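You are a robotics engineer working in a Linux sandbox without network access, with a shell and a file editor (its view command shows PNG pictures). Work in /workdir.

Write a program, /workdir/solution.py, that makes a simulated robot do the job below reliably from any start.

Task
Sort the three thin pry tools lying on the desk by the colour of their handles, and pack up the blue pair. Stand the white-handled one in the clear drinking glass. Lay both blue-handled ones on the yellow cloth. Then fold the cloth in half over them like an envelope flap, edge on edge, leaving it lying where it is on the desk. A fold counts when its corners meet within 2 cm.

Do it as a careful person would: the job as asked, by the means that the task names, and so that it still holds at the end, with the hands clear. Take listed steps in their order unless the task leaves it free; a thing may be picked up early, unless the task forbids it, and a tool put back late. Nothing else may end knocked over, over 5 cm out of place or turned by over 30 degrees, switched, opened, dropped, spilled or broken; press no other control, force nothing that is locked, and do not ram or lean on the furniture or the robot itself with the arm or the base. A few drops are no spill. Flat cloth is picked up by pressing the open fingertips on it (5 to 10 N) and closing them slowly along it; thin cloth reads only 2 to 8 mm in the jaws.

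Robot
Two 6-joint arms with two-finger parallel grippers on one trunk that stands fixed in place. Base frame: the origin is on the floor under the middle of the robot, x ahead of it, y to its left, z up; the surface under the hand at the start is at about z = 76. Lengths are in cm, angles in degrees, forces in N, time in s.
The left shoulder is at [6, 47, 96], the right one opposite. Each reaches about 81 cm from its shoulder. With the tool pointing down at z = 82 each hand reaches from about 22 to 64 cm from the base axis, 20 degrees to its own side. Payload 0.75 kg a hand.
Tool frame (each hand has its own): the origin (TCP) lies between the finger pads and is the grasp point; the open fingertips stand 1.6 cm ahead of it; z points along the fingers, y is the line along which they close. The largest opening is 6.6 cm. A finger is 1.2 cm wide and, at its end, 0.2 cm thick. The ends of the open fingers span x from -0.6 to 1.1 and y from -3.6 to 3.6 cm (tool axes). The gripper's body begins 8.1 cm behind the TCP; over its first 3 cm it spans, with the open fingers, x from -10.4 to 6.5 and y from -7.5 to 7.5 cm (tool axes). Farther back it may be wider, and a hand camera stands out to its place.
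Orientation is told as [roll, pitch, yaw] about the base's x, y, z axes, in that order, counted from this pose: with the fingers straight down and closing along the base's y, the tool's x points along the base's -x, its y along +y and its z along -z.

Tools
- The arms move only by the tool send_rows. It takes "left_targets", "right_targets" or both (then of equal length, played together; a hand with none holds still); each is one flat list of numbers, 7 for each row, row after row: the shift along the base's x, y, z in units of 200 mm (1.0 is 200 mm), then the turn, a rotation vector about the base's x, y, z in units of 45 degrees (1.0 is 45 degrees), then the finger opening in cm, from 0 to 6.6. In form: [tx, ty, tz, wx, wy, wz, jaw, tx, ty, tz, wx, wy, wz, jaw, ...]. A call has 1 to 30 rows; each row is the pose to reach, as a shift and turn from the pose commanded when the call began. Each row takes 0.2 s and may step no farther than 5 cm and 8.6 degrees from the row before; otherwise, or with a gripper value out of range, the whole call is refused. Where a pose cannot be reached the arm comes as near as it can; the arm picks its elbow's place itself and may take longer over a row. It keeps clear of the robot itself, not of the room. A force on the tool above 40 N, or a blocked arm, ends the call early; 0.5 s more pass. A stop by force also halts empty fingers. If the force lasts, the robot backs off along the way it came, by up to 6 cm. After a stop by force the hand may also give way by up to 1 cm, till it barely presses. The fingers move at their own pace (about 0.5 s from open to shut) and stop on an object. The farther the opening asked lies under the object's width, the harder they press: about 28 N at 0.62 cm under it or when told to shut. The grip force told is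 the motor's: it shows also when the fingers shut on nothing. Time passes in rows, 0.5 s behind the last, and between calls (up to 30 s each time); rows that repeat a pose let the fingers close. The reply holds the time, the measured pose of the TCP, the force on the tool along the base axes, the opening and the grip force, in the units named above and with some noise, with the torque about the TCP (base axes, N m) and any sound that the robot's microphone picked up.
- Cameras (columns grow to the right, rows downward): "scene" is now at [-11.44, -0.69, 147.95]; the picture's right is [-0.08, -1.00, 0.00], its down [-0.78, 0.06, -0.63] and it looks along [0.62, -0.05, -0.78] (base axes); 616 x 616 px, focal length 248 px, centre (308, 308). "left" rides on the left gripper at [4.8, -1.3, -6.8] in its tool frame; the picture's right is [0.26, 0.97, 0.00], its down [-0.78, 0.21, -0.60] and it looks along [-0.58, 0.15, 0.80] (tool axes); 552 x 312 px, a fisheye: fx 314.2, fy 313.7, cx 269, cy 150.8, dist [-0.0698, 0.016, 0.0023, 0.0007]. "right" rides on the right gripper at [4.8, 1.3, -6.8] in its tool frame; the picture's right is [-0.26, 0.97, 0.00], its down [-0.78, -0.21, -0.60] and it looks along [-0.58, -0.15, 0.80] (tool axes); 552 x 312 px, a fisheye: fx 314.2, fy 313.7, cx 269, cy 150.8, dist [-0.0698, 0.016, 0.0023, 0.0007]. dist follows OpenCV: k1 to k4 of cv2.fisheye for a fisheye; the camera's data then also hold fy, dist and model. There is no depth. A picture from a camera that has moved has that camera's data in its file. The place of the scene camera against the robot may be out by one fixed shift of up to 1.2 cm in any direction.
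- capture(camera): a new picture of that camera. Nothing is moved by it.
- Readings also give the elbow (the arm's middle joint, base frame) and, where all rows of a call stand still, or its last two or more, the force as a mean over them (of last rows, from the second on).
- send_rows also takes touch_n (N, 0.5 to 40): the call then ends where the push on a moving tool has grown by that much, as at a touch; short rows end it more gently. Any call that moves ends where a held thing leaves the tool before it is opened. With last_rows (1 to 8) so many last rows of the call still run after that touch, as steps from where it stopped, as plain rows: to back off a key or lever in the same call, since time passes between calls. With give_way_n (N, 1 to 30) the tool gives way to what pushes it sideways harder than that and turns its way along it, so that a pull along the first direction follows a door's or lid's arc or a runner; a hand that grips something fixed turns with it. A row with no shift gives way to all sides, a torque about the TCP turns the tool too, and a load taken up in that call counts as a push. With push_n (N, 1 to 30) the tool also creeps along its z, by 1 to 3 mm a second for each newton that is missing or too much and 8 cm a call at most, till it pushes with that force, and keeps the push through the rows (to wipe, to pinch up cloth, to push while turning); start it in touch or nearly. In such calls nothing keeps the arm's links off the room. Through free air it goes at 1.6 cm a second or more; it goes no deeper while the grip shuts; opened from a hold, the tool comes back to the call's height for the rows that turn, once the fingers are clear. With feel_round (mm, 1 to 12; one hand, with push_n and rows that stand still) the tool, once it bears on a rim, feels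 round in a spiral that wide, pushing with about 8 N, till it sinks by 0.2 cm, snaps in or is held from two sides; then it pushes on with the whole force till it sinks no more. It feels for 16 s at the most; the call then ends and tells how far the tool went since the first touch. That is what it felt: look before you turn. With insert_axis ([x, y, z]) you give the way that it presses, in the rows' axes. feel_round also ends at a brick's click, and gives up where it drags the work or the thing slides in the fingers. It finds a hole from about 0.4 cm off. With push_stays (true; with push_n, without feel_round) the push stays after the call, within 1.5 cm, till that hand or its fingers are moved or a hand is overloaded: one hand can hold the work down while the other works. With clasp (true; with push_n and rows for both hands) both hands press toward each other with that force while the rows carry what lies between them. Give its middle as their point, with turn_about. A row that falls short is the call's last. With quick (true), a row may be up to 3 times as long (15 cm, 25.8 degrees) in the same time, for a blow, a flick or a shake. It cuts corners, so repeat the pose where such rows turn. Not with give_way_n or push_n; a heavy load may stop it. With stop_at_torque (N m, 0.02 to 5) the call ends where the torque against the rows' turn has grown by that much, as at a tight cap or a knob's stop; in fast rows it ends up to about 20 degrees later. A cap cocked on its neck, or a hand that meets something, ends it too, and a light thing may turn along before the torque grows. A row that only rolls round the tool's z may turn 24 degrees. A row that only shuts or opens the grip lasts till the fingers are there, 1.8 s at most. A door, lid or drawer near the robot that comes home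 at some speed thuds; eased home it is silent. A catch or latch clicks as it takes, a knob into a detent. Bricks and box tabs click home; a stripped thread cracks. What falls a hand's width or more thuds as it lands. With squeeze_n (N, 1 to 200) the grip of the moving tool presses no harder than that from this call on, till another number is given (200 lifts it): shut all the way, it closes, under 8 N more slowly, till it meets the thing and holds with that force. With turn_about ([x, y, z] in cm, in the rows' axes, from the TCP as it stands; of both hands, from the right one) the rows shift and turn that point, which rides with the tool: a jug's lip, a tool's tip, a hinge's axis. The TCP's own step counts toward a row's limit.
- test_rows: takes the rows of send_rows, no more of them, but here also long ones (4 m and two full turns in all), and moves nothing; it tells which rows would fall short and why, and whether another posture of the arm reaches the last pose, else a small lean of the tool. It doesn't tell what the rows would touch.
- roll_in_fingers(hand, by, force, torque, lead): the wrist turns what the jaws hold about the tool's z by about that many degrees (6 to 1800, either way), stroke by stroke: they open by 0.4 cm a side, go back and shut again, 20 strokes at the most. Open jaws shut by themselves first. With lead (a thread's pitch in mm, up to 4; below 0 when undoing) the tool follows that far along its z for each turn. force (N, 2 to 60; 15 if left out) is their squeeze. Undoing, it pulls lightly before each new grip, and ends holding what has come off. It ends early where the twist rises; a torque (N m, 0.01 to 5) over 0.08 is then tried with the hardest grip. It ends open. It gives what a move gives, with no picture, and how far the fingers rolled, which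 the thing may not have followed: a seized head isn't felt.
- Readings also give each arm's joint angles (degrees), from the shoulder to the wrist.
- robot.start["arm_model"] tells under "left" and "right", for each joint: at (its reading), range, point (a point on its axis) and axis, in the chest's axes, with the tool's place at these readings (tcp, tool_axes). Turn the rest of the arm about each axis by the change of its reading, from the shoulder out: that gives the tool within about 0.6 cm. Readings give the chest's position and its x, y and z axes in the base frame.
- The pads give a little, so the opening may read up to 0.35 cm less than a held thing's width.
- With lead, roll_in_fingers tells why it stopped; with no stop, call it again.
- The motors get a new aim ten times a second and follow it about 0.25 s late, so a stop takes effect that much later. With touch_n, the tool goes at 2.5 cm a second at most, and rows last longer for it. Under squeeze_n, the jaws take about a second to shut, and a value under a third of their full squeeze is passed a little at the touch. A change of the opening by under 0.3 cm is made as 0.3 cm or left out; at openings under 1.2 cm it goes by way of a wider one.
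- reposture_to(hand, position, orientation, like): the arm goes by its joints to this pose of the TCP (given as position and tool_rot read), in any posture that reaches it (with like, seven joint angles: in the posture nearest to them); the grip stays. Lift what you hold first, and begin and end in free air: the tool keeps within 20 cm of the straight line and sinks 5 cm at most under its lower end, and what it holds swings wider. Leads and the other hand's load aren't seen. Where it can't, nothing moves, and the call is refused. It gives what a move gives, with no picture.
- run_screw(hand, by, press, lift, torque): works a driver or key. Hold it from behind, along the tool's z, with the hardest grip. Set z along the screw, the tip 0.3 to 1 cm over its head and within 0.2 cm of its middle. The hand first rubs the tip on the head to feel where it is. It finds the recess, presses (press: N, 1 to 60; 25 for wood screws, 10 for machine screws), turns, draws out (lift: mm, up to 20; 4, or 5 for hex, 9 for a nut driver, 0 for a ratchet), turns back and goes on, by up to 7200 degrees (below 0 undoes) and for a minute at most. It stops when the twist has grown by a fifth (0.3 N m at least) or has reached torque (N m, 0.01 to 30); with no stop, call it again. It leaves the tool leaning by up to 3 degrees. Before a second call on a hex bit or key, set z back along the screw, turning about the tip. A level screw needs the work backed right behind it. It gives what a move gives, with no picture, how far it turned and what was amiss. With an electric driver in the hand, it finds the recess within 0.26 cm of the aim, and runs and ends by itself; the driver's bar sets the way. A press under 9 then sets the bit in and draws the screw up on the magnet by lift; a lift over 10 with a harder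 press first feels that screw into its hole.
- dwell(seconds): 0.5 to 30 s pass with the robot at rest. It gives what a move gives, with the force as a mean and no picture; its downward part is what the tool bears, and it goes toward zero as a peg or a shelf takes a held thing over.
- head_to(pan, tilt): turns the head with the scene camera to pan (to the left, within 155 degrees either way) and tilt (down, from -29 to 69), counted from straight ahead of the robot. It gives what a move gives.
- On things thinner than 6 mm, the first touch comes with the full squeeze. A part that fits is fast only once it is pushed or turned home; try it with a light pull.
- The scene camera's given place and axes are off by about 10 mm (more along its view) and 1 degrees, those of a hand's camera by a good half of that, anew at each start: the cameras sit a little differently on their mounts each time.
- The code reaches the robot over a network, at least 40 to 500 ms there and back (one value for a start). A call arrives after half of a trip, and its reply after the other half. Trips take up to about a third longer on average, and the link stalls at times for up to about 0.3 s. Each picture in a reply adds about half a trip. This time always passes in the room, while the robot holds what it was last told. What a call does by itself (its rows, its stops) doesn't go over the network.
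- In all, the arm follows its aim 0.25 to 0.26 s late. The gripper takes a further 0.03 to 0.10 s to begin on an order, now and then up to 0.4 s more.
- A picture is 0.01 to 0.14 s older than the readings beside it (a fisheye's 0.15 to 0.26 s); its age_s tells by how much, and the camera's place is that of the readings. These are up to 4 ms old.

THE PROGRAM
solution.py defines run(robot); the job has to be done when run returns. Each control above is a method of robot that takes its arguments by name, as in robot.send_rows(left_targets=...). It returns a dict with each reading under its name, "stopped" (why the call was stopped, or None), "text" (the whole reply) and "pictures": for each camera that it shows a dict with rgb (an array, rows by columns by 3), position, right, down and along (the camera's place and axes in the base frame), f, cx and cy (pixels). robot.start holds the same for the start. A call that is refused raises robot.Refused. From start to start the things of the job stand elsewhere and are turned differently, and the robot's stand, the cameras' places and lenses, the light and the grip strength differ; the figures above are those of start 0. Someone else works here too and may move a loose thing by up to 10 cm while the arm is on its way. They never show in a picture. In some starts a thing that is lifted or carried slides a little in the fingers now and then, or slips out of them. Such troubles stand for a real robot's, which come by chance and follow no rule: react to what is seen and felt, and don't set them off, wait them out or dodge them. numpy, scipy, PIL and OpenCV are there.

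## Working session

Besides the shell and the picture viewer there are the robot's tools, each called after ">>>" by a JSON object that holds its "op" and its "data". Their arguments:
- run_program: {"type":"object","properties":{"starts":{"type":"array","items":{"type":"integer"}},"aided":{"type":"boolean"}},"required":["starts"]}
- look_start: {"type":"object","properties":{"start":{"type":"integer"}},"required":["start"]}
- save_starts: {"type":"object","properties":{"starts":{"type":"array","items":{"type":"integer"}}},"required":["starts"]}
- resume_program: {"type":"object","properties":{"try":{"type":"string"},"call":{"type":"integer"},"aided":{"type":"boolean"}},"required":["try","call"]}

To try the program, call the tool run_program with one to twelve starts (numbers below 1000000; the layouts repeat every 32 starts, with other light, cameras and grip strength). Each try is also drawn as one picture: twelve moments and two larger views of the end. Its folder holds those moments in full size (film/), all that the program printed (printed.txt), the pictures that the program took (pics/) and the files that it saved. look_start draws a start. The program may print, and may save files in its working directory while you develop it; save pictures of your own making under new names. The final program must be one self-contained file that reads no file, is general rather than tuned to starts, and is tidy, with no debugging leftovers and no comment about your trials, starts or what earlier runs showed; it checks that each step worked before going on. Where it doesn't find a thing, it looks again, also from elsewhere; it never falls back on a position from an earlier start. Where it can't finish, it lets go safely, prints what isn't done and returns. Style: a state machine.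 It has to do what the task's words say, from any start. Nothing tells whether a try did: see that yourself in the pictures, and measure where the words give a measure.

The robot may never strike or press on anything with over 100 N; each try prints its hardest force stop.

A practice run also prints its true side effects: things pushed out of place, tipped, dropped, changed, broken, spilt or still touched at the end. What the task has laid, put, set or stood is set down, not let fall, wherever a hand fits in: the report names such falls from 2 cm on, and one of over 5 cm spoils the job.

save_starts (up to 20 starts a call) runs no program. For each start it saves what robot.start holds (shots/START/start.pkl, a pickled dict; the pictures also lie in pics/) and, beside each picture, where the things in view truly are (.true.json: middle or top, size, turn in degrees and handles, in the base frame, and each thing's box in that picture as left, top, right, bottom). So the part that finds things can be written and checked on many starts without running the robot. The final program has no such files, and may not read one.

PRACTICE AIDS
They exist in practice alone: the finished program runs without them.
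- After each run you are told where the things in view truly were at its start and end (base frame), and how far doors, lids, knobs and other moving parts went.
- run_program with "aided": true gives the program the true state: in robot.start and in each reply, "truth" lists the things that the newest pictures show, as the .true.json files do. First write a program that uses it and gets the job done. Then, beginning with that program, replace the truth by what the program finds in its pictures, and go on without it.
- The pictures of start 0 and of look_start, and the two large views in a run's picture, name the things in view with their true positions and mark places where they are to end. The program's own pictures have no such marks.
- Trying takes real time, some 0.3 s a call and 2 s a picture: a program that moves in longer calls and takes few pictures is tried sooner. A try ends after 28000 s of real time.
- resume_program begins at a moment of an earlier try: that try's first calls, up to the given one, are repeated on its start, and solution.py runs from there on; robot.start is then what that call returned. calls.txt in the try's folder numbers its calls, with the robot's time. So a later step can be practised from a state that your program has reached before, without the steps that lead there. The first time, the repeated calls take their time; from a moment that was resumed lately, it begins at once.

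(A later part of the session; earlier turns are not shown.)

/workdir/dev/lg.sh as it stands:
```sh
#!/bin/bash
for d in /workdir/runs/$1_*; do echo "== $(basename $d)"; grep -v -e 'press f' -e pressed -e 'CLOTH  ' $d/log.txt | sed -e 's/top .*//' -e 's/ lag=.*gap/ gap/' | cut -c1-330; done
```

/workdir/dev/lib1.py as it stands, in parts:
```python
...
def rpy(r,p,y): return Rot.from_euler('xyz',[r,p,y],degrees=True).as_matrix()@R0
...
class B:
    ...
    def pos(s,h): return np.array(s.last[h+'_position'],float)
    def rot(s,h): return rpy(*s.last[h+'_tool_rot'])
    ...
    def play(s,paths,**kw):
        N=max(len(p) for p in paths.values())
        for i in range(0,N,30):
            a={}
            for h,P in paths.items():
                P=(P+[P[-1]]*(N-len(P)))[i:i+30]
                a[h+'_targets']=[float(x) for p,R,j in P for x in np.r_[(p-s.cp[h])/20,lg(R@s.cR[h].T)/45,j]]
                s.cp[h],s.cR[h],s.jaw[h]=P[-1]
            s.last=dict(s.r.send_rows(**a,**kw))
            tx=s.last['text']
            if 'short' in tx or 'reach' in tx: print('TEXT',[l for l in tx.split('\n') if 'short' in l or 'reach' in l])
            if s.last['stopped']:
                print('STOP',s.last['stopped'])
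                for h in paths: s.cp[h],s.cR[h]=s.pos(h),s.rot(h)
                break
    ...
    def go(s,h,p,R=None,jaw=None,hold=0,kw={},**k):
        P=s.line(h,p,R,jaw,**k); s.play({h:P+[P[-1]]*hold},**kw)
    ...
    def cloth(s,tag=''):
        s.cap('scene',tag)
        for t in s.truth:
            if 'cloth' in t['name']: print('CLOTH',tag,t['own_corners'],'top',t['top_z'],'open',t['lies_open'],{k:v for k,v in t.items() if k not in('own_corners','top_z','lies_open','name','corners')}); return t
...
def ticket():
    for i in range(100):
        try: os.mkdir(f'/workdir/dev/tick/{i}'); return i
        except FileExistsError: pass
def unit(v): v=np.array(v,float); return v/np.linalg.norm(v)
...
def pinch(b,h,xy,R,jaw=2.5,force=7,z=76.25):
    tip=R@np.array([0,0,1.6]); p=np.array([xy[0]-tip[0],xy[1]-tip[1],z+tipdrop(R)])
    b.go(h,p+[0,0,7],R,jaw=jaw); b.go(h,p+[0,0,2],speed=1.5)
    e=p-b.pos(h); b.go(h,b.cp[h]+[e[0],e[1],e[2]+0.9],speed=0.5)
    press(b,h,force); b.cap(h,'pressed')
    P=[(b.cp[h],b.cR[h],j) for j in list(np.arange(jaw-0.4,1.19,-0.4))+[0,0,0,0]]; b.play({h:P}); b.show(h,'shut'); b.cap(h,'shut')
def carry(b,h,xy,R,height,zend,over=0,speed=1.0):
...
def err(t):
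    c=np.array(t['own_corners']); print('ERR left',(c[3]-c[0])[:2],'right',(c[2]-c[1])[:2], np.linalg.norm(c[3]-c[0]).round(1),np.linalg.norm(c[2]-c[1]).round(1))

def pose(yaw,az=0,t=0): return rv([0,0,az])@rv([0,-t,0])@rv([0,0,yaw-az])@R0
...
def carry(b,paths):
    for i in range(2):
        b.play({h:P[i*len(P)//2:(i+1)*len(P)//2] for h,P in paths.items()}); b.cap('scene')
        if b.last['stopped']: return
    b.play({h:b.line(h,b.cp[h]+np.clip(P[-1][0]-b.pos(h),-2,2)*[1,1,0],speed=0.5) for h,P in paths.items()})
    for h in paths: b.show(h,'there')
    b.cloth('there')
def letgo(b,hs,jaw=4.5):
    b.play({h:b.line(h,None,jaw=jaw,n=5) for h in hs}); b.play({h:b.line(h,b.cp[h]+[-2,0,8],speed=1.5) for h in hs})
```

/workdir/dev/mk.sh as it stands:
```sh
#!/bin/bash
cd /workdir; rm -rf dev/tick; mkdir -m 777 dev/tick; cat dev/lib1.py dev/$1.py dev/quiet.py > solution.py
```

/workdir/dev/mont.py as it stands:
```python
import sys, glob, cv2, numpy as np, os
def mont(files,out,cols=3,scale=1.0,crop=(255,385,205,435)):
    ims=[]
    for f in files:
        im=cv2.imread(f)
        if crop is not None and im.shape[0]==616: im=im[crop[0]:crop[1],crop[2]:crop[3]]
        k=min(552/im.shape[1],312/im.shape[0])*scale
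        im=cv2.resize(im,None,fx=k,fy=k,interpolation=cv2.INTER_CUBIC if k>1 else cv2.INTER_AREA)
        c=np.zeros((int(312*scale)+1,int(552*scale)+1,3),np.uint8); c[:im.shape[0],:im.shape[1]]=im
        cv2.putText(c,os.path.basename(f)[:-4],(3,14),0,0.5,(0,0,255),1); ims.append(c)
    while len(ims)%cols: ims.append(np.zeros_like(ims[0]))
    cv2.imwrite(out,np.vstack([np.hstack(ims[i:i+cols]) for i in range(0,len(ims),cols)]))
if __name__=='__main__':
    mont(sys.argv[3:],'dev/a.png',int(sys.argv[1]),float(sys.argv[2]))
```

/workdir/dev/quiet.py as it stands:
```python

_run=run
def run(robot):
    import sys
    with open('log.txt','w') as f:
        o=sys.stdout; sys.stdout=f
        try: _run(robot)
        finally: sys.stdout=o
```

View /workdir/dev/a.png

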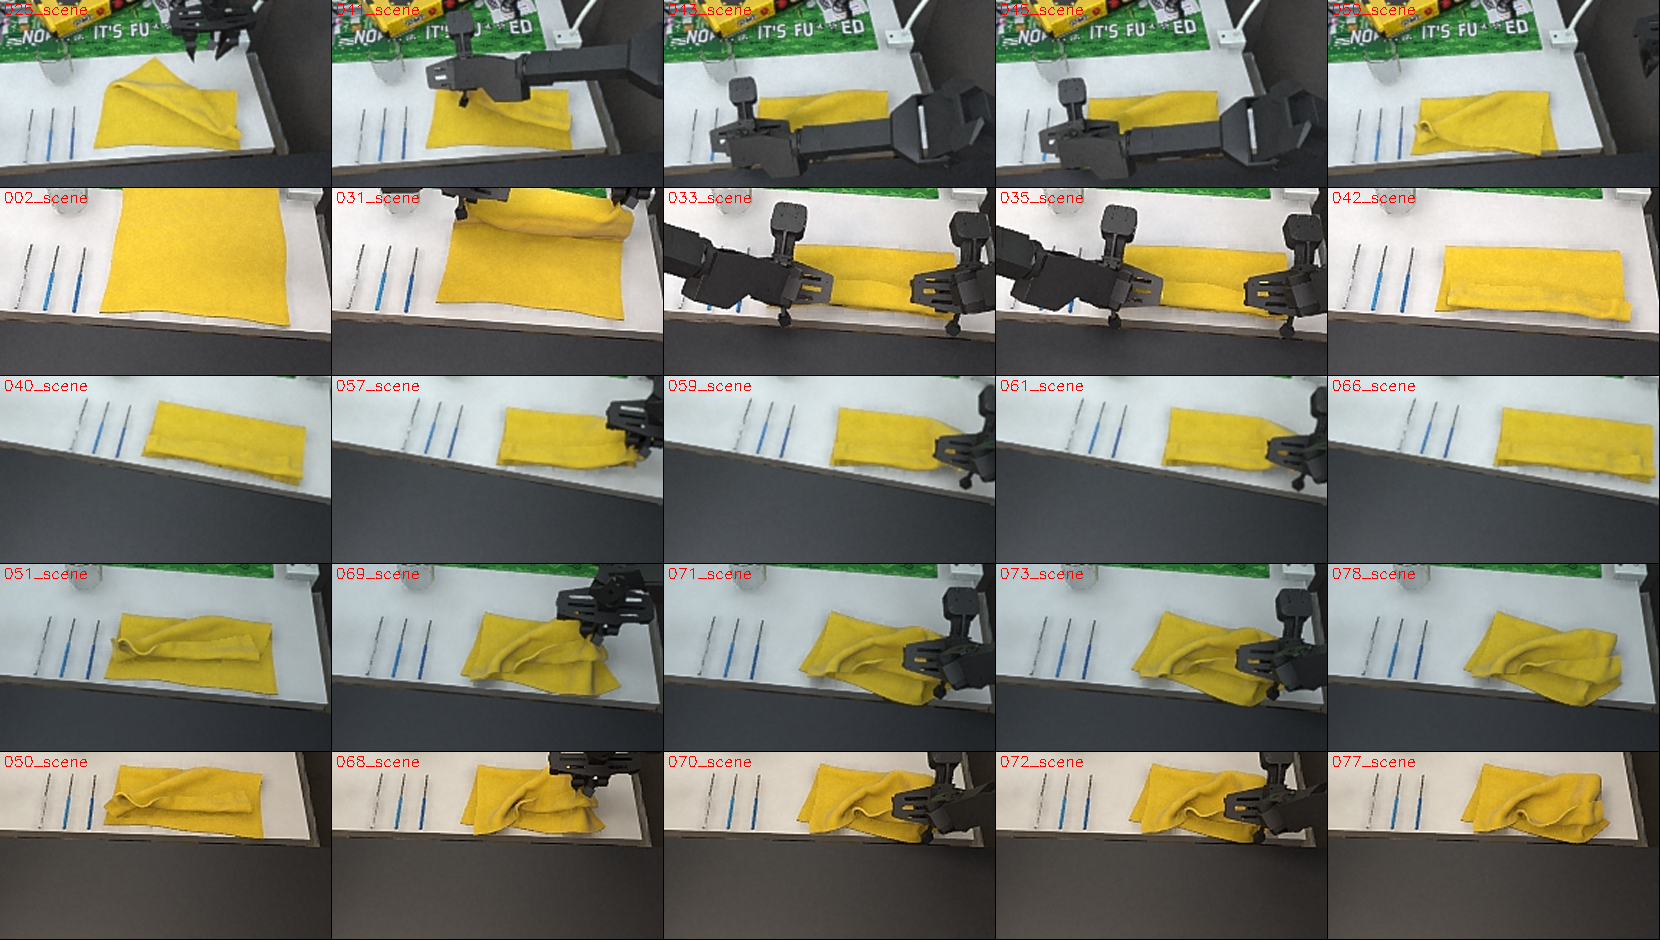

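```bash
cd /workdir
cat > dev/e12.py <<'EOF'
PAR=[dict(g=45,yaw=90,jaw=3.5,t=10,H=13,z=77.5),
     dict(g=60,yaw=120,jaw=3.5,t=10,H=13,z=77.5),
     dict(g=75,yaw=120,jaw=3.5,t=10,H=13,z=77.5),
     dict(g=60,yaw=80,jaw=3.5,t=10,H=13,z=78.5)]
def arc2(b,h,p1,y0,t0,y1,t1,height,n=40):
    p0=b.pos(h)+b.rot(h)@T; P=[]
    l0=t0*np.array([np.cos(np.radians(y0)),np.sin(np.radians(y0))]); l1=np.array([t1,0])
    for k in range(1,n+1):
        s=k/n; v=1-abs(2*s-1)**1.5; l=l0+(l1-l0)*s
        Rk=pose(y0+(y1-y0)*s,np.degrees(np.arctan2(l[1],l[0])),np.linalg.norm(l))
        P.append((p0+(p1-p0)*s+[0,0,height*v]-Rk@T,Rk,0))
    return P
def run(robot):
    k=ticket(); q=PAR[k]; print(k,q)
    b=B(robot); g=q['g']; jaw=q['jaw']
    b.go('left',[25,40,105],rpy(0,0,0))
    c=np.array(b.cloth()['own_corners'])[:,:2]
    u=np.array([np.cos(np.radians(g)),np.sin(np.radians(g))]); o=0.3+u*jaw/2; inner=0.3+u*jaw
    pl=c[3]-o; y0=g-90; d=np.array([np.cos(np.radians(y0)),np.sin(np.radians(y0))])
    t=next(t for t in range(40) if np.linalg.norm(pl-21.6*np.sin(np.radians(t))*d-[6,47])<57.8); print('lean',t)
    pinch(b,'right',c[2]-o*[1,-1],pose(-y0,-y0,5),jaw)
    b.go('left',[48,10,100],pose(y0,y0,t))
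    pinch(b,'left',pl,pose(y0,y0,t),jaw)
    c=np.array(b.cloth('pinched')['own_corners'])[:,:2]
    carry(b,{'right':arc2(b,'right',np.r_[c[1]+inner,q['z']],-y0,5,-y0+q['yaw'],q['t'],q['H']),
             'left':arc2(b,'left',np.r_[c[0]+inner*[1,-1],q['z']],y0,t,y0-q['yaw'],q['t'],q['H'])})
    letgo(b,['left','right'],3); b.go('left',[25,40,105],rpy(0,0,0))
    b.go('right',[25,-35,100],rpy(0,0,0)); t=b.cloth('second'); err(t)
EOF
dev/mk.sh e12
```

```text
(no output)
```

>>> {"op": "run_program", "data": {"starts": [1,33,65,97], "aided": true}}

```text
start 1: the program ran to its end; ended at 71 s after 35 calls; force stops 0; side effects: none; picture: runs/017_start1/film.png
truly, at the start (base frame, cm): pry tool middle [30.3, 24.0, 76.4], turned -90.0 degrees; beaker top [46.5, 26.8, 77.2], turned 30.0 degrees; pry tool middle [30.3, 19.0, 76.4], turned -90.0 degrees; microfibre cloth middle [40.3, -7.3, 76.3], its own corners [[23.8, 9.7, 76.3], [23.5, -22.7, 76.4], [55.8, -23.5, 76.5], [56.0, 8.7, 76.7]], 100% lying open; pry tool middle [30.3, 14.0, 76.4], turned -90.0 degrees; right desk area top [40.2, -7.2, 76.0], turned -90.0 degrees; rinsing glass middle [46.5, 26.8, 80.6], turned 30.0 degrees; joystick middle [66.9, 14.8, 89.3], turned to -0.0 degrees (shut 0.0, open -12.0); coin button middle [67.9, 27.0, 87.5], slid to -0.0 (shut 0.0, open 0.3); task lamp switch middle [54.6, -26.2, 78.8], slid to 0.0 (shut 0.0, open 0.7); start button middle [64.6, 7.4, 81.1], slid to -0.0 (shut 0.0, open 0.3); select button middle [67.5, 2.4, 81.1], slid to -0.0 (shut 0.0, open 0.3); b button middle [72.7, 3.9, 85.8], slid to -0.0 (shut 0.0, open 0.3); screen link lead middle [78.6, 31.4, 98.8]; arcade control panel middle [72.1, 8.9, 85.3], turned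 to -0.0 degrees (shut 0.0, open 75.0); nippers handle middle [60.3, 46.7, 76.7], turned to -0.0 degrees (shut 0.0, open 14.0)
truly, at the end (base frame, cm): pry tool middle [30.3, 24.0, 76.4], turned -90.0 degrees; beaker top [46.5, 26.8, 77.2], turned 30.0 degrees; pry tool middle [30.3, 19.0, 76.4], turned -90.0 degrees; microfibre cloth middle [32.1, -7.2, 76.6], its own corners [[24.1, 9.1, 76.3], [25.2, -23.3, 76.4], [23.7, -22.7, 77.3], [23.9, 9.0, 76.9]], 53% lying open; pry tool middle [30.3, 14.0, 76.4], turned -90.0 degrees; right desk area top [40.2, -7.2, 76.0], turned -90.0 degrees; rinsing glass middle [46.5, 26.8, 80.6], turned 30.0 degrees
truly, parts that move: joystick turns from 0 (shut) to -12 (open) degrees: -0 at the start, -0 to -0 on the way, -0 at the end; coin button slides from 0 (shut) to 3 (open) mm: -0 at the start, -0 to -0 on the way, -0 at the end; task lamp switch slides from 0 (shut) to 7 (open) mm: 0 at the start, 0 to 0 on the way, 0 at the end; start button slides from 0 (shut) to 3 (open) mm: -0 at the start, -0 to -0 on the way, -0 at the end; select button slides from 0 (shut) to 3 (open) mm: -0 at the start, -0 to -0 on the way, -0 at the end; b button slides from 0 (shut) to 3 (open) mm: -0 at the start, -0 to -0 on the way, -0 at the end; arcade control panel turns from 0 (shut) to 75 (open) degrees: -0 at the start, -0 to -0 on the way, -0 at the end; nippers handle turns from 0 (shut) to 14 (open) degrees: -0 at the start, -0 to -0 on the way, -0 at the end

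start 33: the program ran to its end; ended at 65 s after 35 calls; force stops 0; side effects: none; picture: runs/017_start33/film.png
truly, at the start (base frame, cm): pry tool middle [30.3, 24.0, 76.4], turned -90.0 degrees; beaker top [46.5, 26.8, 77.2], turned 30.0 degrees; pry tool middle [30.3, 19.0, 76.4], turned -90.0 degrees; microfibre cloth middle [40.3, -7.3, 76.3], its own corners [[23.8, 9.7, 76.3], [23.5, -22.7, 76.4], [55.8, -23.5, 76.5], [56.0, 8.8, 76.7]], 100% lying open; pry tool middle [30.3, 14.0, 76.4], turned -90.0 degrees; right desk area top [40.2, -7.2, 76.0], turned -90.0 degrees; rinsing glass middle [46.5, 26.8, 80.6], turned 30.0 degrees; joystick middle [66.9, 14.8, 89.3], turned to -0.0 degrees (shut 0.0, open -12.0); coin button middle [67.9, 27.0, 87.5], slid to -0.0 (shut 0.0, open 0.3); task lamp switch middle [54.6, -26.2, 78.8], slid to 0.0 (shut 0.0, open 0.7); start button middle [64.6, 7.4, 81.1], slid to -0.0 (shut 0.0, open 0.3)
truly, at the end (base frame, cm): pry tool middle [30.3, 24.0, 76.4], turned -90.0 degrees; beaker top [46.5, 26.8, 77.2], turned 30.0 degrees; pry tool middle [30.3, 19.0, 76.4], turned -90.0 degrees; microfibre cloth middle [31.0, -8.1, 76.8], its own corners [[24.7, 9.1, 76.3], [23.8, -23.2, 76.5], [23.9, -23.3, 80.5], [28.4, 6.3, 79.4]], 46% lying open; pry tool middle [30.3, 14.0, 76.4], turned -90.0 degrees; right desk area top [40.2, -7.2, 76.0], turned -90.0 degrees; rinsing glass middle [46.5, 26.8, 80.6], turned 30.0 degrees
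truly, parts that move: joystick turns from 0 (shut) to -12 (open) degrees: -0 at the start, -0 to -0 on the way, -0 at the end; coin button slides from 0 (shut) to 3 (open) mm: -0 at the start, -0 to -0 on the way, -0 at the end; task lamp switch slides from 0 (shut) to 7 (open) mm: 0 at the start, 0 to 0 on the way, 0 at the end; start button slides from 0 (shut) to 3 (open) mm: -0 at the start, -0 to -0 on the way, -0 at the end; select button slides from 0 (shut) to 3 (open) mm: -0 at the start, -0 to -0 on the way, -0 at the end; r button slides from 0 (shut) to 3 (open) mm: -0 at the start, -0 to -0 on the way, -0 at the end; a button slides from 0 (shut) to 3 (open) mm: -0 at the start, -0 to -0 on the way, -0 at the end; b button slides from 0 (shut) to 3 (open) mm: -0 at the start, -0 to -0 on the way, -0 at the end

start 65: the program ran to its end; ended at 67 s after 36 calls; force stops 0; side effects: none; picture: runs/017_start65/film.png
truly, at the start (base frame, cm): pry tool middle [30.3, 24.0, 76.4], turned -90.0 degrees; pry tool middle [30.3, 19.0, 76.4], turned -90.0 degrees; microfibre cloth middle [40.3, -7.3, 76.3], its own corners [[23.8, 9.7, 76.3], [23.5, -22.7, 76.4], [55.8, -23.5, 76.5], [56.0, 8.8, 76.7]], 100% lying open; pry tool middle [30.3, 14.0, 76.4], turned -90.0 degrees; right desk area top [40.2, -7.2, 76.0], turned -90.0 degrees; rinsing glass middle [46.5, 26.8, 80.6], turned 30.0 degrees; start button middle [64.6, 7.4, 81.1], slid to -0.0 (shut 0.0, open 0.3); select button middle [67.5, 2.5, 81.1], slid to -0.0 (shut 0.0, open 0.3); joystick middle [66.9, 14.8, 89.3], turned to -0.0 degrees (shut 0.0, open -12.0); coin button middle [67.9, 27.0, 87.5], slid to -0.0 (shut 0.0, open 0.3); b button middle [72.7, 3.9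, 85.8], slid to -0.0 (shut 0.0, open 0.3); arcade control panel middle [72.1, 8.9, 85.3], turned to -0.0 degrees (shut 0.0, open 75.0); a button middle [74.9, 0.8, 86.0], slid to -0.0 (shut 0.0, open 0.3); r button middle [76.2, -2.8, 85.6], slid to -0.0 (shut 0.0, open 0.3); y button middle [75.7, 5.8, 87.4], slid to -0.0 (shut 0.0, open 0.3); usb extension cable middle [73.3, -17.7, 76.9], turned 149.0 degrees
truly, at the end (base frame, cm): pry tool middle [30.3, 24.0, 76.4], turned -90.0 degrees; beaker top [46.5, 26.8, 77.2], turned 30.0 degrees; pry tool middle [30.3, 19.0, 76.4], turned -90.0 degrees; microfibre cloth middle [31.6, -6.9, 76.6], its own corners [[23.3, 9.1, 76.3], [25.2, -23.3, 76.4], [23.7, -22.7, 77.4], [22.8, 8.8, 76.7]], 53% lying open; pry tool middle [30.3, 14.0, 76.4], turned -90.0 degrees; right desk area top [40.2, -7.2, 76.0], turned -90.0 degrees; rinsing glass middle [46.5, 26.8, 80.6], turned 30.0 degrees
truly, parts that move: start button slides from 0 (shut) to 3 (open) mm: -0 at the start, -0 to -0 on the way, -0 at the end; select button slides from 0 (shut) to 3 (open) mm: -0 at the start, -0 to -0 on the way, -0 at the end; joystick turns from 0 (shut) to -12 (open) degrees: -0 at the start, -0 to -0 on the way, -0 at the end; coin button slides from 0 (shut) to 3 (open) mm: -0 at the start, -0 to -0 on the way, -0 at the end; b button slides from 0 (shut) to 3 (open) mm: -0 at the start, -0 to -0 on the way, -0 at the end; arcade control panel turns from 0 (shut) to 75 (open) degrees: -0 at the start, -0 to -0 on the way, -0 at the end; a button slides from 0 (shut) to 3 (open) mm: -0 at the start, -0 to -0 on the way, -0 at the end; r button slides from 0 (shut) to 3 (open) mm: -0 at the start, -0 to -0 on the way, -0 at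 the end

start 97: the program ran to its end; ended at 65 s after 36 calls; force stops 0; side effects: none; picture: runs/017_start97/film.png
truly, at the start (base frame, cm): pry tool middle [30.3, 24.0, 76.4], turned -90.0 degrees; beaker top [46.5, 26.8, 77.2], turned 30.0 degrees; pry tool middle [30.3, 19.0, 76.4], turned -90.0 degrees; microfibre cloth middle [40.3, -7.3, 76.3], its own corners [[23.8, 9.7, 76.3], [23.5, -22.7, 76.4], [55.8, -23.5, 76.5], [56.0, 8.7, 76.7]], 100% lying open; pry tool middle [30.3, 14.0, 76.4], turned -90.0 degrees; right desk area top [40.2, -7.2, 76.0], turned -90.0 degrees; rinsing glass middle [46.5, 26.8, 80.6], turned 30.0 degrees; coin button middle [67.9, 27.0, 87.5], slid to -0.0 (shut 0.0, open 0.3); nippers handle middle [60.3, 46.7, 76.7], turned to -0.0 degrees (shut 0.0, open 14.0); blue nippers middle [63.2, 45.8, 76.7], turned -129.0 degrees; circuit board middle [65.9, 39.8, 76.9], turned -38.0 degrees; joystick middle [66.9, 14.8, 89.3], turned to -0.0 degrees (shut 0.0, open -12.0); start button middle [64.6, 7.4, 81.1], slid to -0.0 (shut 0.0, open 0.3); video plug middle [69.1, 42.5, 76.8], turned -38.0 degrees; select button middle [67.5, 2.4, 81.1], slid to -0.0 (shut 0.0, open 0.3); screen link lead middle [78.6, 31.4, 98.8]
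truly, at the end (base frame, cm): pry tool middle [30.3, 24.0, 76.4], turned -90.0 degrees; beaker top [46.5, 26.8, 77.2], turned 30.0 degrees; pry tool middle [30.3, 19.0, 76.4], turned -90.0 degrees; microfibre cloth middle [32.0, -6.8, 76.6], its own corners [[23.4, 9.3, 76.3], [24.6, -22.9, 76.5], [24.2, -22.1, 77.8], [24.4, 9.4, 77.7]], 52% lying open; pry tool middle [30.3, 14.0, 76.4], turned -90.0 degrees; right desk area top [40.2, -7.2, 76.0], turned -90.0 degrees; rinsing glass middle [46.5, 26.8, 80.6], turned 30.0 degrees
truly, parts that move: coin button slides from 0 (shut) to 3 (open) mm: -0 at the start, -0 to -0 on the way, -0 at the end; nippers handle turns from 0 (shut) to 14 (open) degrees: -0 at the start, -0 to -0 on the way, -0 at the end; joystick turns from 0 (shut) to -12 (open) degrees: -0 at the start, -0 to -0 on the way, -0 at the end; start button slides from 0 (shut) to 3 (open) mm: -0 at the start, -0 to -0 on the way, -0 at the end; select button slides from 0 (shut) to 3 (open) mm: -0 at the start, -0 to -0 on the way, -0 at the end; b button slides from 0 (shut) to 3 (open) mm: -0 at the start, -0 to -0 on the way, -0 at the end; arcade control panel turns from 0 (shut) to 75 (open) degrees: -0 at the start, -0 to -0 on the way, -0 at the end; a button slides from 0 (shut) to 3 (open) mm: -0 at the start, -0 to -0 on the way, -0 at the end
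```

```bash
cd /workdir; dev/lg.sh 017; python3 dev/mont.py 5 0.6 $(for s in 1 33 65 97; do ls runs/017_start$s/pics/*scene.png | tail -n 5; done)
```

```text
== 017_start1
3 {'g': 60, 'yaw': 80, 'jaw': 3.5, 't': 10, 'H': 13, 'z': 78.5}
lean 15
shut     t=22.4 r p=[54.71, -21.6, 78.1] gap=0.5 ff=5.7 
shut     t=44.9 l p=[54.33, 6.53, 78.32] gap=0.32 ff=9.1 
CLOTH pinched [[25.4, 9.2, 76.3], [24.7, -23.2, 76.4], [55.4, -22.1, 76.4], [56.0, 6.7, 76.5]] 
there    t=56.9 r p=[26.5, -19.93, 81.3] gap=0.42 ff=3.6 
there    t=56.9 l p=[27.04, 6.05, 80.57] gap=0.28 ff=7.6 
CLOTH there [[24.1, 9.1, 76.3], [25.2, -23.3, 76.4], [27.1, -18.5, 79.1], [26.5, 5.1, 78.7]] 
CLOTH second [[24.1, 9.1, 76.3], [25.2, -23.3, 76.4], [23.7, -22.7, 77.3], [23.9, 9.0, 76.9]] 
ERR left [-0.2 -0.1] right [-1.5  0.6] 0.6 1.8
== 017_start33
2 {'g': 75, 'yaw': 120, 'jaw': 3.5, 't': 10, 'H': 13, 'z': 77.5}
lean 18
shut     t=16.1 r p=[55.19, -21.61, 78.09] gap=0.4 ff=19.7 
shut     t=36.0 l p=[54.76, 6.25, 78.28] gap=0.45 ff=4.5 
CLOTH pinched [[25.0, 9.1, 76.3], [24.4, -23.3, 76.4], [55.9, -22.2, 76.4], [56.4, 6.4, 76.5]] 
there    t=46.3 r p=[25.25, -19.73, 80.03] gap=0.38 ff=20.0 
there    t=46.3 l p=[25.89, 5.49, 79.64] gap=0.35 ff=2.5 
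CLOTH there [[24.5, 8.9, 76.3], [23.8, -23.2, 76.5], [25.5, -18.3, 78.0], [26.6, 4.7, 77.7]] 
CLOTH second [[24.7, 9.1, 76.3], [23.8, -23.2, 76.5], [23.9, -23.3, 80.5], [28.4, 6.3, 79.4]] 
ERR left [ 3.7 -2.8] right [ 0.1 -0.1] 5.6 4.0
== 017_start65
1 {'g': 60, 'yaw': 120, 'jaw': 3.5, 't': 10, 'H': 13, 'z': 77.5}
lean 15
shut     t=17.4 r p=[54.73, -21.73, 78.13] gap=0.32 ff=32.7 
shut     t=35.6 l p=[54.36, 6.48, 78.33] gap=0.25 ff=33.2 
CLOTH pinched [[25.5, 9.2, 76.3], [24.6, -23.2, 76.4], [55.3, -22.1, 76.3], [55.9, 6.2, 77.4]] 
there    t=47.5 r p=[26.42, -19.87, 80.25] gap=0.25 ff=33.6 
there    t=47.5 l p=[27.27, 6.01, 79.64] gap=0.23 ff=32.8 
CLOTH there [[23.2, 9.1, 76.3], [25.2, -23.3, 76.4], [26.1, -18.3, 78.0], [26.8, 5.0, 77.8]] 
CLOTH second [[23.3, 9.1, 76.3], [25.2, -23.3, 76.4], [23.7, -22.7, 77.4], [22.8, 8.8, 76.7]] 
ERR left [-0.5 -0.3] right [-1.5  0.6] 0.7 1.9
== 017_start97
0 {'g': 45, 'yaw': 90, 'jaw': 3.5, 't': 10, 'H': 13, 'z': 77.5}
lean 14
STOP stopped in row 5 (right hand): the held thing left the tool; the commanded pose is now the measured one
shut     t=18.0 r p=[54.14, -21.85, 78.02] gap=1.48 ff=0.2 stopped in row 5 (right hand): the held thing left the tool; the commanded pose is now the measured one
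shut     t=36.8 l p=[54.18, 6.92, 78.37] gap=0.32 ff=28.2 
CLOTH pinched [[24.9, 9.5, 76.3], [24.4, -22.8, 76.4], [55.2, -22.5, 76.4], [55.2, 7.6, 76.4]] 
there    t=49.1 r p=[26.76, -20.22, 80.0] gap=0.28 ff=26.8 
there    t=49.1 l p=[27.41, 6.71, 79.67] gap=0.28 ff=28.1 
CLOTH there [[23.5, 9.4, 76.3], [24.6, -22.9, 76.4], [28.1, -19.9, 78.2], [29.0, 6.1, 77.8]] 
CLOTH second [[23.4, 9.3, 76.3], [24.6, -22.9, 76.5], [24.2, -22.1, 77.8], [24.4, 9.4, 77.7]] 
ERR left [1.  0.1] right [-0.4  0.8] 1.7 1.6
```

View /workdir/dev/a.png

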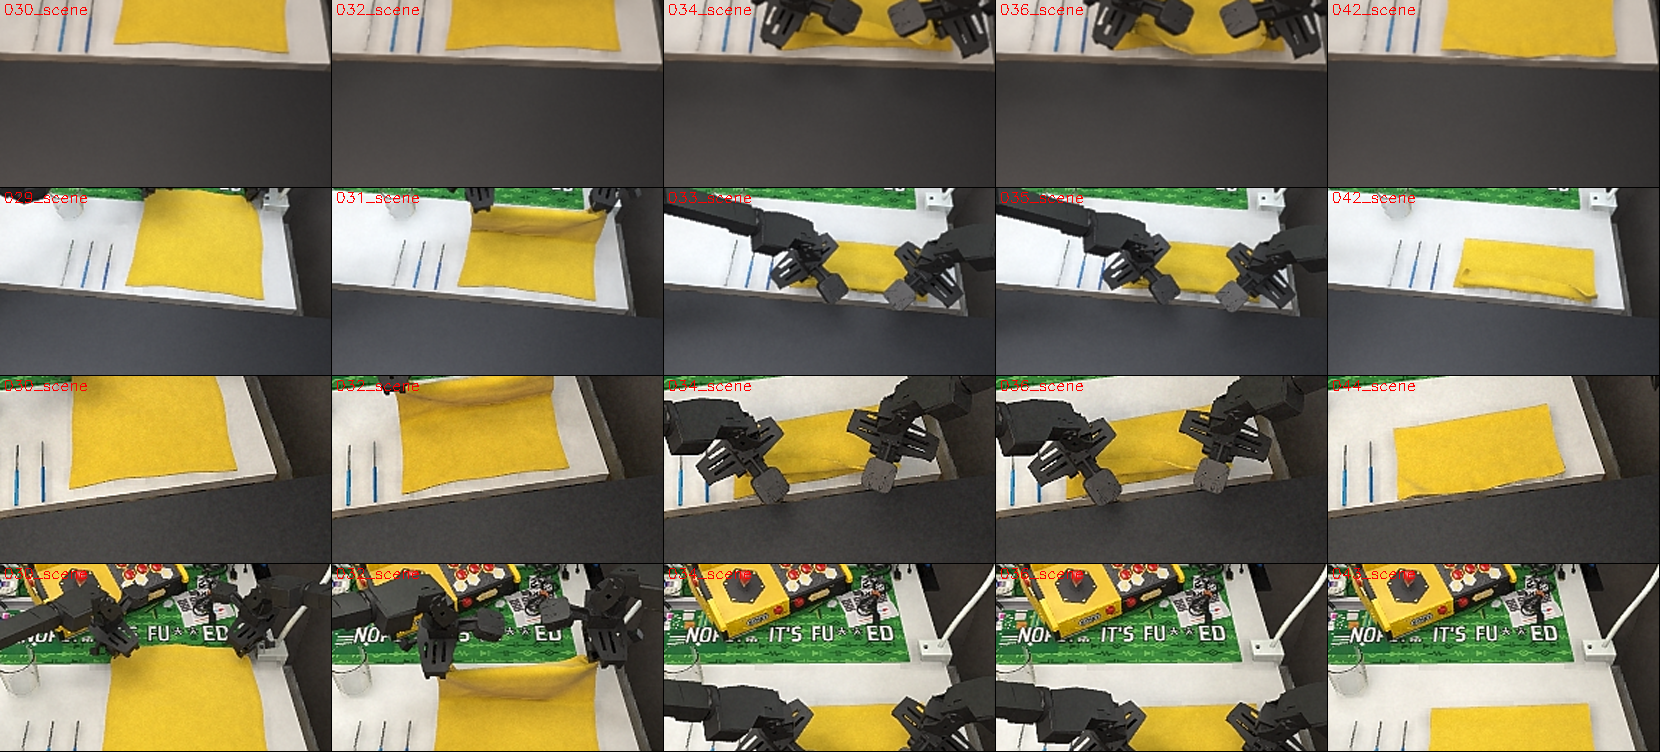

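```bash
cd /workdir
cat > dev/e13.py <<'EOF'
PAR=[dict(g=45,y1=90,H=12,H2=12,z=78,z2=78.5,bow=-2,s1=0,g2=0,y2=0),
     dict(g=45,y1=90,H=12,H2=15,z=78,z2=80,bow=-3,s1=1,g2=0,y2=0),
     dict(g=20,y1=40,H=12,H2=12,z=78,z2=78.5,bow=-2,s1=0,g2=25,y2=0),
     dict(g=45,y1=130,H=12,H2=10,z=78,z2=78.5,bow=-1,s1=0,g2=0,y2=-30)]
def arc2(b,h,p1,y0,y1,az,t1,height,bow=0,n=40):
    p0=b.pos(h)+b.rot(h)@T; P=[]; side=unit([-(p1-p0)[1],(p1-p0)[0],0])*-1
    for k in range(1,n+1):
        s=k/n; v=1-abs(2*s-1)**1.6
        Rk=pose(y0+(y1-y0)*s,az,t1*s)
        P.append((p0+(p1-p0)*s+[0,0,height*v]+side*bow*v-Rk@T,Rk,0))
    return P
def ang(v): return np.degrees(np.arctan2(v[1],v[0]))
def dr(a): return np.array([np.cos(np.radians(a)),np.sin(np.radians(a))])
def run(robot):
    k=ticket(); q=PAR[k]; print(k,q)
    b=B(robot); g=q['g']; jaw=3.5; h='right'
    c=np.array(b.cloth()['own_corners'])[:,:2]; f=ang(c[2]+c[3]-c[0]-c[1]); ex,ey=dr(f),dr(f+90)
    def er(tag):
        c=np.array(b.cloth(tag)['own_corners']); E=np.array([ex,ey]); print('ERR',E@(c[3]-c[0])[:2],E@(c[2]-c[1])[:2],np.linalg.norm(c[3]-c[0]).round(1),np.linalg.norm(c[2]-c[1]).round(1)); return c[:,:2]
    u=dr(g); o=0.3+u*jaw/2; inner=0.3+u*jaw; y0=f+90-g-180
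    b.go(h,np.r_[c[2]-8*ex+8*ey,95],pose(f)); b.go(h,None,pose(y0))
    pinch(b,h,c[2]-o[0]*ex+o[1]*ey,pose(y0),jaw)
    carry(b,{h:arc2(b,h,np.r_[c[1]+(inner[0]+q['s1'])*ex+inner[1]*ey,q['z']],y0,y0+q['y1'],f,0,q['H'])}); letgo(b,[h],3)
    b.go(h,np.r_[c[2],100],pose(f)); c=er('first')
    d=ang(c[3]-c[2])-45-q['g2']; print('diag',d-f)
    u=dr(45-q['g2']); inner=0.3+u*jaw; y0=d+90
    pinch(b,h,c[3]-0.42*dr(d+q['g2'])-jaw/2*dr(d),pose(y0),jaw)
    carry(b,{h:arc2(b,h,np.r_[c[0]+inner[0]*ex-inner[1]*ey,q['z2']],y0,f+45+q['g2']+q['y2'],f,10,q['H2'],q['bow'])}); letgo(b,[h],3)
    b.go(h,np.r_[c[1]+30*ex,105],pose(f)); er('second')
EOF
python3 - <<'EOF'
s=open('dev/lib1.py').read()
s=s.replace("""            if 'short' in tx or 'reach' in tx: print('TEXT',[l for l in tx.split('\\n') if 'short' in l or 'reach' in l])""","""            if any(np.linalg.norm(s.pos(h)-s.cp[h])>3 for h in paths): print('TEXT',[(s.pos(h),s.cp[h]) for h in paths],[l for l in tx.split('\\n') if not l.startswith(('left','right','chest','head'))])""")
open('dev/lib1.py','w').write(s)
EOF
dev/mk.sh e13
```

```text
(no output)
```

>>> {"op": "run_program", "data": {"starts": [11,43,75,107], "aided": true}}

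```text
start 11: the program ran to its end; ended at 80 s after 44 calls; force stops 0; side effects: none; picture: runs/018_start11/film.png
truly, at the start (base frame, cm): pry tool middle [59.6, -32.7, 76.4], turned -135.0 degrees; beaker top [64.8, -51.4, 77.2], turned 140.0 degrees; pry tool middle [56.0, -36.2, 76.4], turned -135.0 degrees; microfibre cloth middle [44.5, -61.9, 76.3], its own corners [[44.8, -38.3, 76.3], [21.8, -61.0, 76.4], [44.1, -84.4, 76.5], [67.0, -61.7, 76.7]], 100% lying open; pry tool middle [52.5, -39.8, 76.4], turned -135.0 degrees; right desk area top [44.5, -61.8, 76.0], turned -135.0 degrees; rinsing glass middle [64.8, -51.4, 80.6], turned 140.0 degrees
truly, at the end (base frame, cm): pry tool middle [59.6, -32.7, 76.4], turned -135.0 degrees; beaker top [64.8, -51.4, 77.2], turned 140.0 degrees; pry tool middle [56.0, -36.2, 76.4], turned -135.0 degrees; microfibre cloth middle [38.9, -56.6, 76.7], its own corners [[44.3, -38.7, 76.3], [21.7, -61.9, 76.4], [29.0, -67.8, 77.4], [46.8, -42.3, 78.7]], 51% lying open; pry tool middle [52.5, -39.8, 76.4], turned -135.0 degrees; right desk area top [44.5, -61.8, 76.0], turned -135.0 degrees; task lamp switch middle [41.3, -85.4, 78.8], slid to 0.0 (shut 0.0, open 0.7); usb extension cable middle [60.5, -92.6, 76.9], turned 104.0 degrees; r button middle [73.1, -84.1, 85.6], slid to -0.0 (shut 0.0, open 0.3); speaker cord middle [76.2, -99.7, 105.6]; a button middle [74.8, -80.7, 86.0], slid to -0.0 (shut 0.0, open 0.3); select button middle [70.7, -74.3, 81.1], slid to -0.0 (shut 0.0, open 0.3); wall lamp button middle [22.5, -116.1, 98.2], slid to -0.0 (shut 0.0, open 0.3); l button middle [76.5, -84.9, 87.2], slid to -0.0 (shut 0.0, open 0.3); b button middle [75.4, -76.9,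 85.8], slid to -0.0 (shut 0.0, open 0.3); x button middle [78.2, -81.4, 87.5], slid to -0.0 (shut 0.0, open 0.3)
truly, parts that move: task lamp switch slides from 0 (shut) to 7 (open) mm: 0 at the start, 0 to 0 on the way, 0 at the end; start button slides from 0 (shut) to 3 (open) mm: -0 at the start, -0 to -0 on the way, -0 at the end; b button slides from 0 (shut) to 3 (open) mm: -0 at the start, -0 to -0 on the way, -0 at the end; monitor power button slides from 0 (shut) to 2 (open) mm: -0 at the start, -0 to -0 on the way, -0 at the end; arcade control panel turns from 0 (shut) to 75 (open) degrees: -0 at the start, -0 to -0 on the way, -0 at the end; y button slides from 0 (shut) to 3 (open) mm: -0 at the start, -0 to -0 on the way, -0 at the end; joystick turns from 0 (shut) to -12 (open) degrees: -0 at the start, -0 to -0 on the way, -0 at the end; r button slides from 0 (shut) to 3 (open) mm: -0 at the start, -0 to -0 on the way, -0 at the end

start 43: the program ran to its end; ended at 88 s after 45 calls; force stops 0; side effects: none; picture: runs/018_start43/film.png
truly, at the start (base frame, cm): pry tool middle [59.6, -32.7, 76.4], turned -135.0 degrees; beaker top [64.8, -51.4, 77.2], turned 140.0 degrees; pry tool middle [56.0, -36.2, 76.4], turned -135.0 degrees; microfibre cloth middle [44.5, -61.9, 76.3], its own corners [[44.8, -38.3, 76.3], [21.8, -61.0, 76.4], [44.1, -84.4, 76.5], [67.0, -61.7, 76.7]], 100% lying open; pry tool middle [52.5, -39.8, 76.4], turned -135.0 degrees; right desk area top [44.5, -61.8, 76.0], turned -135.0 degrees
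truly, at the end (base frame, cm): pry tool middle [59.6, -32.7, 76.4], turned -135.0 degrees; beaker top [64.8, -51.4, 77.2], turned 140.0 degrees; pry tool middle [56.0, -36.2, 76.4], turned -135.0 degrees; microfibre cloth middle [38.7, -56.9, 76.8], its own corners [[44.7, -39.3, 76.3], [21.4, -61.8, 76.4], [23.7, -60.6, 77.7], [43.7, -40.6, 78.1]], 50% lying open; pry tool middle [52.5, -39.8, 76.4], turned -135.0 degrees; right desk area top [44.5, -61.8, 76.0], turned -135.0 degrees; task lamp switch middle [41.3, -85.4, 78.8], slid to 0.0 (shut 0.0, open 0.7); usb extension cable middle [60.5, -92.6, 76.9], turned 104.0 degrees; speaker cord middle [76.2, -99.7, 105.6]; select button middle [70.7, -74.3, 81.1], slid to -0.0 (shut 0.0, open 0.3); start button middle [72.2, -68.7, 81.1], slid to -0.0 (shut 0.0, open 0.3); gold-tipped video plug middle [63.3, -105.1, 76.5], turned 128.0 degrees; arcade control panel middle [78.4, -73.0, 85.3], turned to -0.0 degrees (shut 0.0, open 75.0); small video plug middle [62.3, -109.5, 76.3], turned 126.0 degrees; joystick middle [79.0, -65.1, 89.3], turned to -0.0 degrees (shut 0.0, open -12.0); coiled video cable middle [71.4, -105.0, 78.1], turned -159.0 degrees
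truly, parts that move: select button slides from 0 (shut) to 3 (open) mm: -0 at the start, -0 to -0 on the way, -0 at the end; start button slides from 0 (shut) to 3 (open) mm: -0 at the start, -0 to -0 on the way, -0 at the end; r button slides from 0 (shut) to 3 (open) mm: -0 at the start, -0 to -0 on the way, -0 at the end; b button slides from 0 (shut) to 3 (open) mm: -0 at the start, -0 to -0 on the way, -0 at the end; a button slides from 0 (shut) to 3 (open) mm: -0 at the start, -0 to -0 on the way, -0 at the end; l button slides from 0 (shut) to 3 (open) mm: -0 at the start, -0 to -0 on the way, -0 at the end; arcade control panel turns from 0 (shut) to 75 (open) degrees: -0 at the start, -0 to -0 on the way, -0 at the end; y button slides from 0 (shut) to 3 (open) mm: -0 at the start, -0 to -0 on the way, -0 at the end

start 75: the program ran to its end; ended at 91 s after 45 calls; force stops 0; side effects: none; picture: runs/018_start75/film.png
truly, at the start (base frame, cm): pry tool middle [59.6, -32.7, 76.4], turned -135.0 degrees; beaker top [64.8, -51.4, 77.2], turned 140.0 degrees; pry tool middle [56.0, -36.2, 76.4], turned -135.0 degrees; microfibre cloth middle [44.5, -61.9, 76.3], its own corners [[44.8, -38.3, 76.3], [21.8, -61.0, 76.4], [44.1, -84.4, 76.5], [67.0, -61.7, 76.7]], 100% lying open; pry tool middle [52.5, -39.8, 76.4], turned -135.0 degrees; right desk area top [44.5, -61.8, 76.0], turned -135.0 degrees
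truly, at the end (base frame, cm): pry tool middle [59.6, -32.7, 76.4], turned -135.0 degrees; beaker top [64.8, -51.4, 77.2], turned 140.0 degrees; pry tool middle [56.0, -36.2, 76.4], turned -135.0 degrees; microfibre cloth middle [38.8, -56.6, 76.7], its own corners [[44.1, -38.7, 76.3], [21.6, -62.0, 76.5], [23.1, -61.0, 77.6], [44.6, -40.7, 78.2]], 52% lying open; pry tool middle [52.5, -39.8, 76.4], turned -135.0 degrees; right desk area top [44.5, -61.8, 76.0], turned -135.0 degrees; task lamp switch middle [41.3, -85.4, 78.8], slid to 0.0 (shut 0.0, open 0.7); usb extension cable middle [60.5, -92.6, 76.9], turned 104.0 degrees; speaker cord middle [76.2, -99.7, 105.6]; select button middle [70.7, -74.3, 81.1], slid to -0.0 (shut 0.0, open 0.3); b button middle [75.4, -76.9, 85.8], slid to -0.0 (shut 0.0, open 0.3); start button middle [72.2, -68.7, 81.1], slid to -0.0 (shut 0.0, open 0.3); gold-tipped video plug middle [63.3, -105.1, 76.5], turned 128.0 degrees; arcade control panel middle [78.4, -73.0, 85.3], turned to -0.0 degrees (shut 0.0, open 75.0); small video plug middle [62.3, -109.5, 76.3], turned 126.0 degrees; joystick middle [79.0, -65.1, 89.3], turned to -0.0 degrees (shut 0.0, open -12.0)
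truly, parts that move: start button slides from 0 (shut) to 3 (open) mm: -0 at the start, -0 to -0 on the way, -0 at the end; b button slides from 0 (shut) to 3 (open) mm: -0 at the start, -0 to -0 on the way, -0 at the end; a button slides from 0 (shut) to 3 (open) mm: -0 at the start, -0 to -0 on the way, -0 at the end; l button slides from 0 (shut) to 3 (open) mm: -0 at the start, -0 to -0 on the way, -0 at the end; arcade control panel turns from 0 (shut) to 75 (open) degrees: -0 at the start, -0 to -0 on the way, -0 at the end; y button slides from 0 (shut) to 3 (open) mm: -0 at the start, -0 to -0 on the way, -0 at the end; x button slides from 0 (shut) to 3 (open) mm: -0 at the start, -0 to -0 on the way, -0 at the end; joystick turns from 0 (shut) to -12 (open) degrees: -0 at the start, -0 to -0 on the way, -0 at the end

start 107: the program ran to its end; ended at 84 s after 45 calls; force stops 0; side effects: none; picture: runs/018_start107/film.png
truly, at the start (base frame, cm): pry tool middle [59.6, -32.7, 76.4], turned -135.0 degrees; beaker top [64.8, -51.4, 77.2], turned 140.0 degrees; pry tool middle [56.0, -36.2, 76.4], turned -135.0 degrees; microfibre cloth middle [44.5, -61.9, 76.3], its own corners [[44.8, -38.3, 76.3], [21.8, -61.0, 76.4], [44.1, -84.4, 76.5], [67.0, -61.7, 76.7]], 100% lying open; pry tool middle [52.5, -39.8, 76.4], turned -135.0 degrees; right desk area top [44.5, -61.8, 76.0], turned -135.0 degrees; rinsing glass middle [64.8, -51.4, 80.6], turned 140.0 degrees
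truly, at the end (base frame, cm): pry tool middle [59.6, -32.7, 76.4], turned -135.0 degrees; beaker top [64.8, -51.4, 77.2], turned 140.0 degrees; pry tool middle [56.0, -36.2, 76.4], turned -135.0 degrees; microfibre cloth middle [38.7, -56.7, 76.8], its own corners [[44.7, -39.2, 76.3], [21.3, -61.6, 76.5], [23.0, -60.1, 77.6], [44.5, -40.9, 78.3]], 50% lying open; pry tool middle [52.5, -39.8, 76.4], turned -135.0 degrees; right desk area top [44.5, -61.8, 76.0], turned -135.0 degrees; task lamp switch middle [41.3, -85.4, 78.8], slid to 0.0 (shut 0.0, open 0.7); usb extension cable middle [60.5, -92.6, 76.9], turned 104.0 degrees; r button middle [73.1, -84.1, 85.6], slid to -0.0 (shut 0.0, open 0.3); a button middle [74.8, -80.7, 86.0], slid to -0.0 (shut 0.0, open 0.3); speaker cord middle [76.2, -99.7, 105.6]; select button middle [70.7, -74.3, 81.1], slid to -0.0 (shut 0.0, open 0.3); b button middle [75.4, -76.9, 85.8], slid to -0.0 (shut 0.0, open 0.3); x button middle [78.2, -81.4, 87.5], slid to -0.0 (shut 0.0, open 0.3); start button middle [72.2, -68.7, 81.1], slid to -0.0 (shut 0.0, open 0.3); y button middle [78.8, -77.7, 87.4], slid to -0.0 (shut 0.0, open 0.3)
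truly, parts that move: task lamp switch slides from 0 (shut) to 7 (open) mm: 0 at the start, 0 to 0 on the way, 0 at the end; select button slides from 0 (shut) to 3 (open) mm: -0 at the start, -0 to -0 on the way, -0 at the end; start button slides from 0 (shut) to 3 (open) mm: -0 at the start, -0 to -0 on the way, -0 at the end; b button slides from 0 (shut) to 3 (open) mm: -0 at the start, -0 to -0 on the way, -0 at the end; a button slides from 0 (shut) to 3 (open) mm: -0 at the start, -0 to -0 on the way, -0 at the end; arcade control panel turns from 0 (shut) to 75 (open) degrees: -0 at the start, -0 to -0 on the way, -0 at the end; y button slides from 0 (shut) to 3 (open) mm: -0 at the start, -0 to -0 on the way, -0 at the end; x button slides from 0 (shut) to 3 (open) mm: -0 at the start, -0 to -0 on the way, -0 at the end
```

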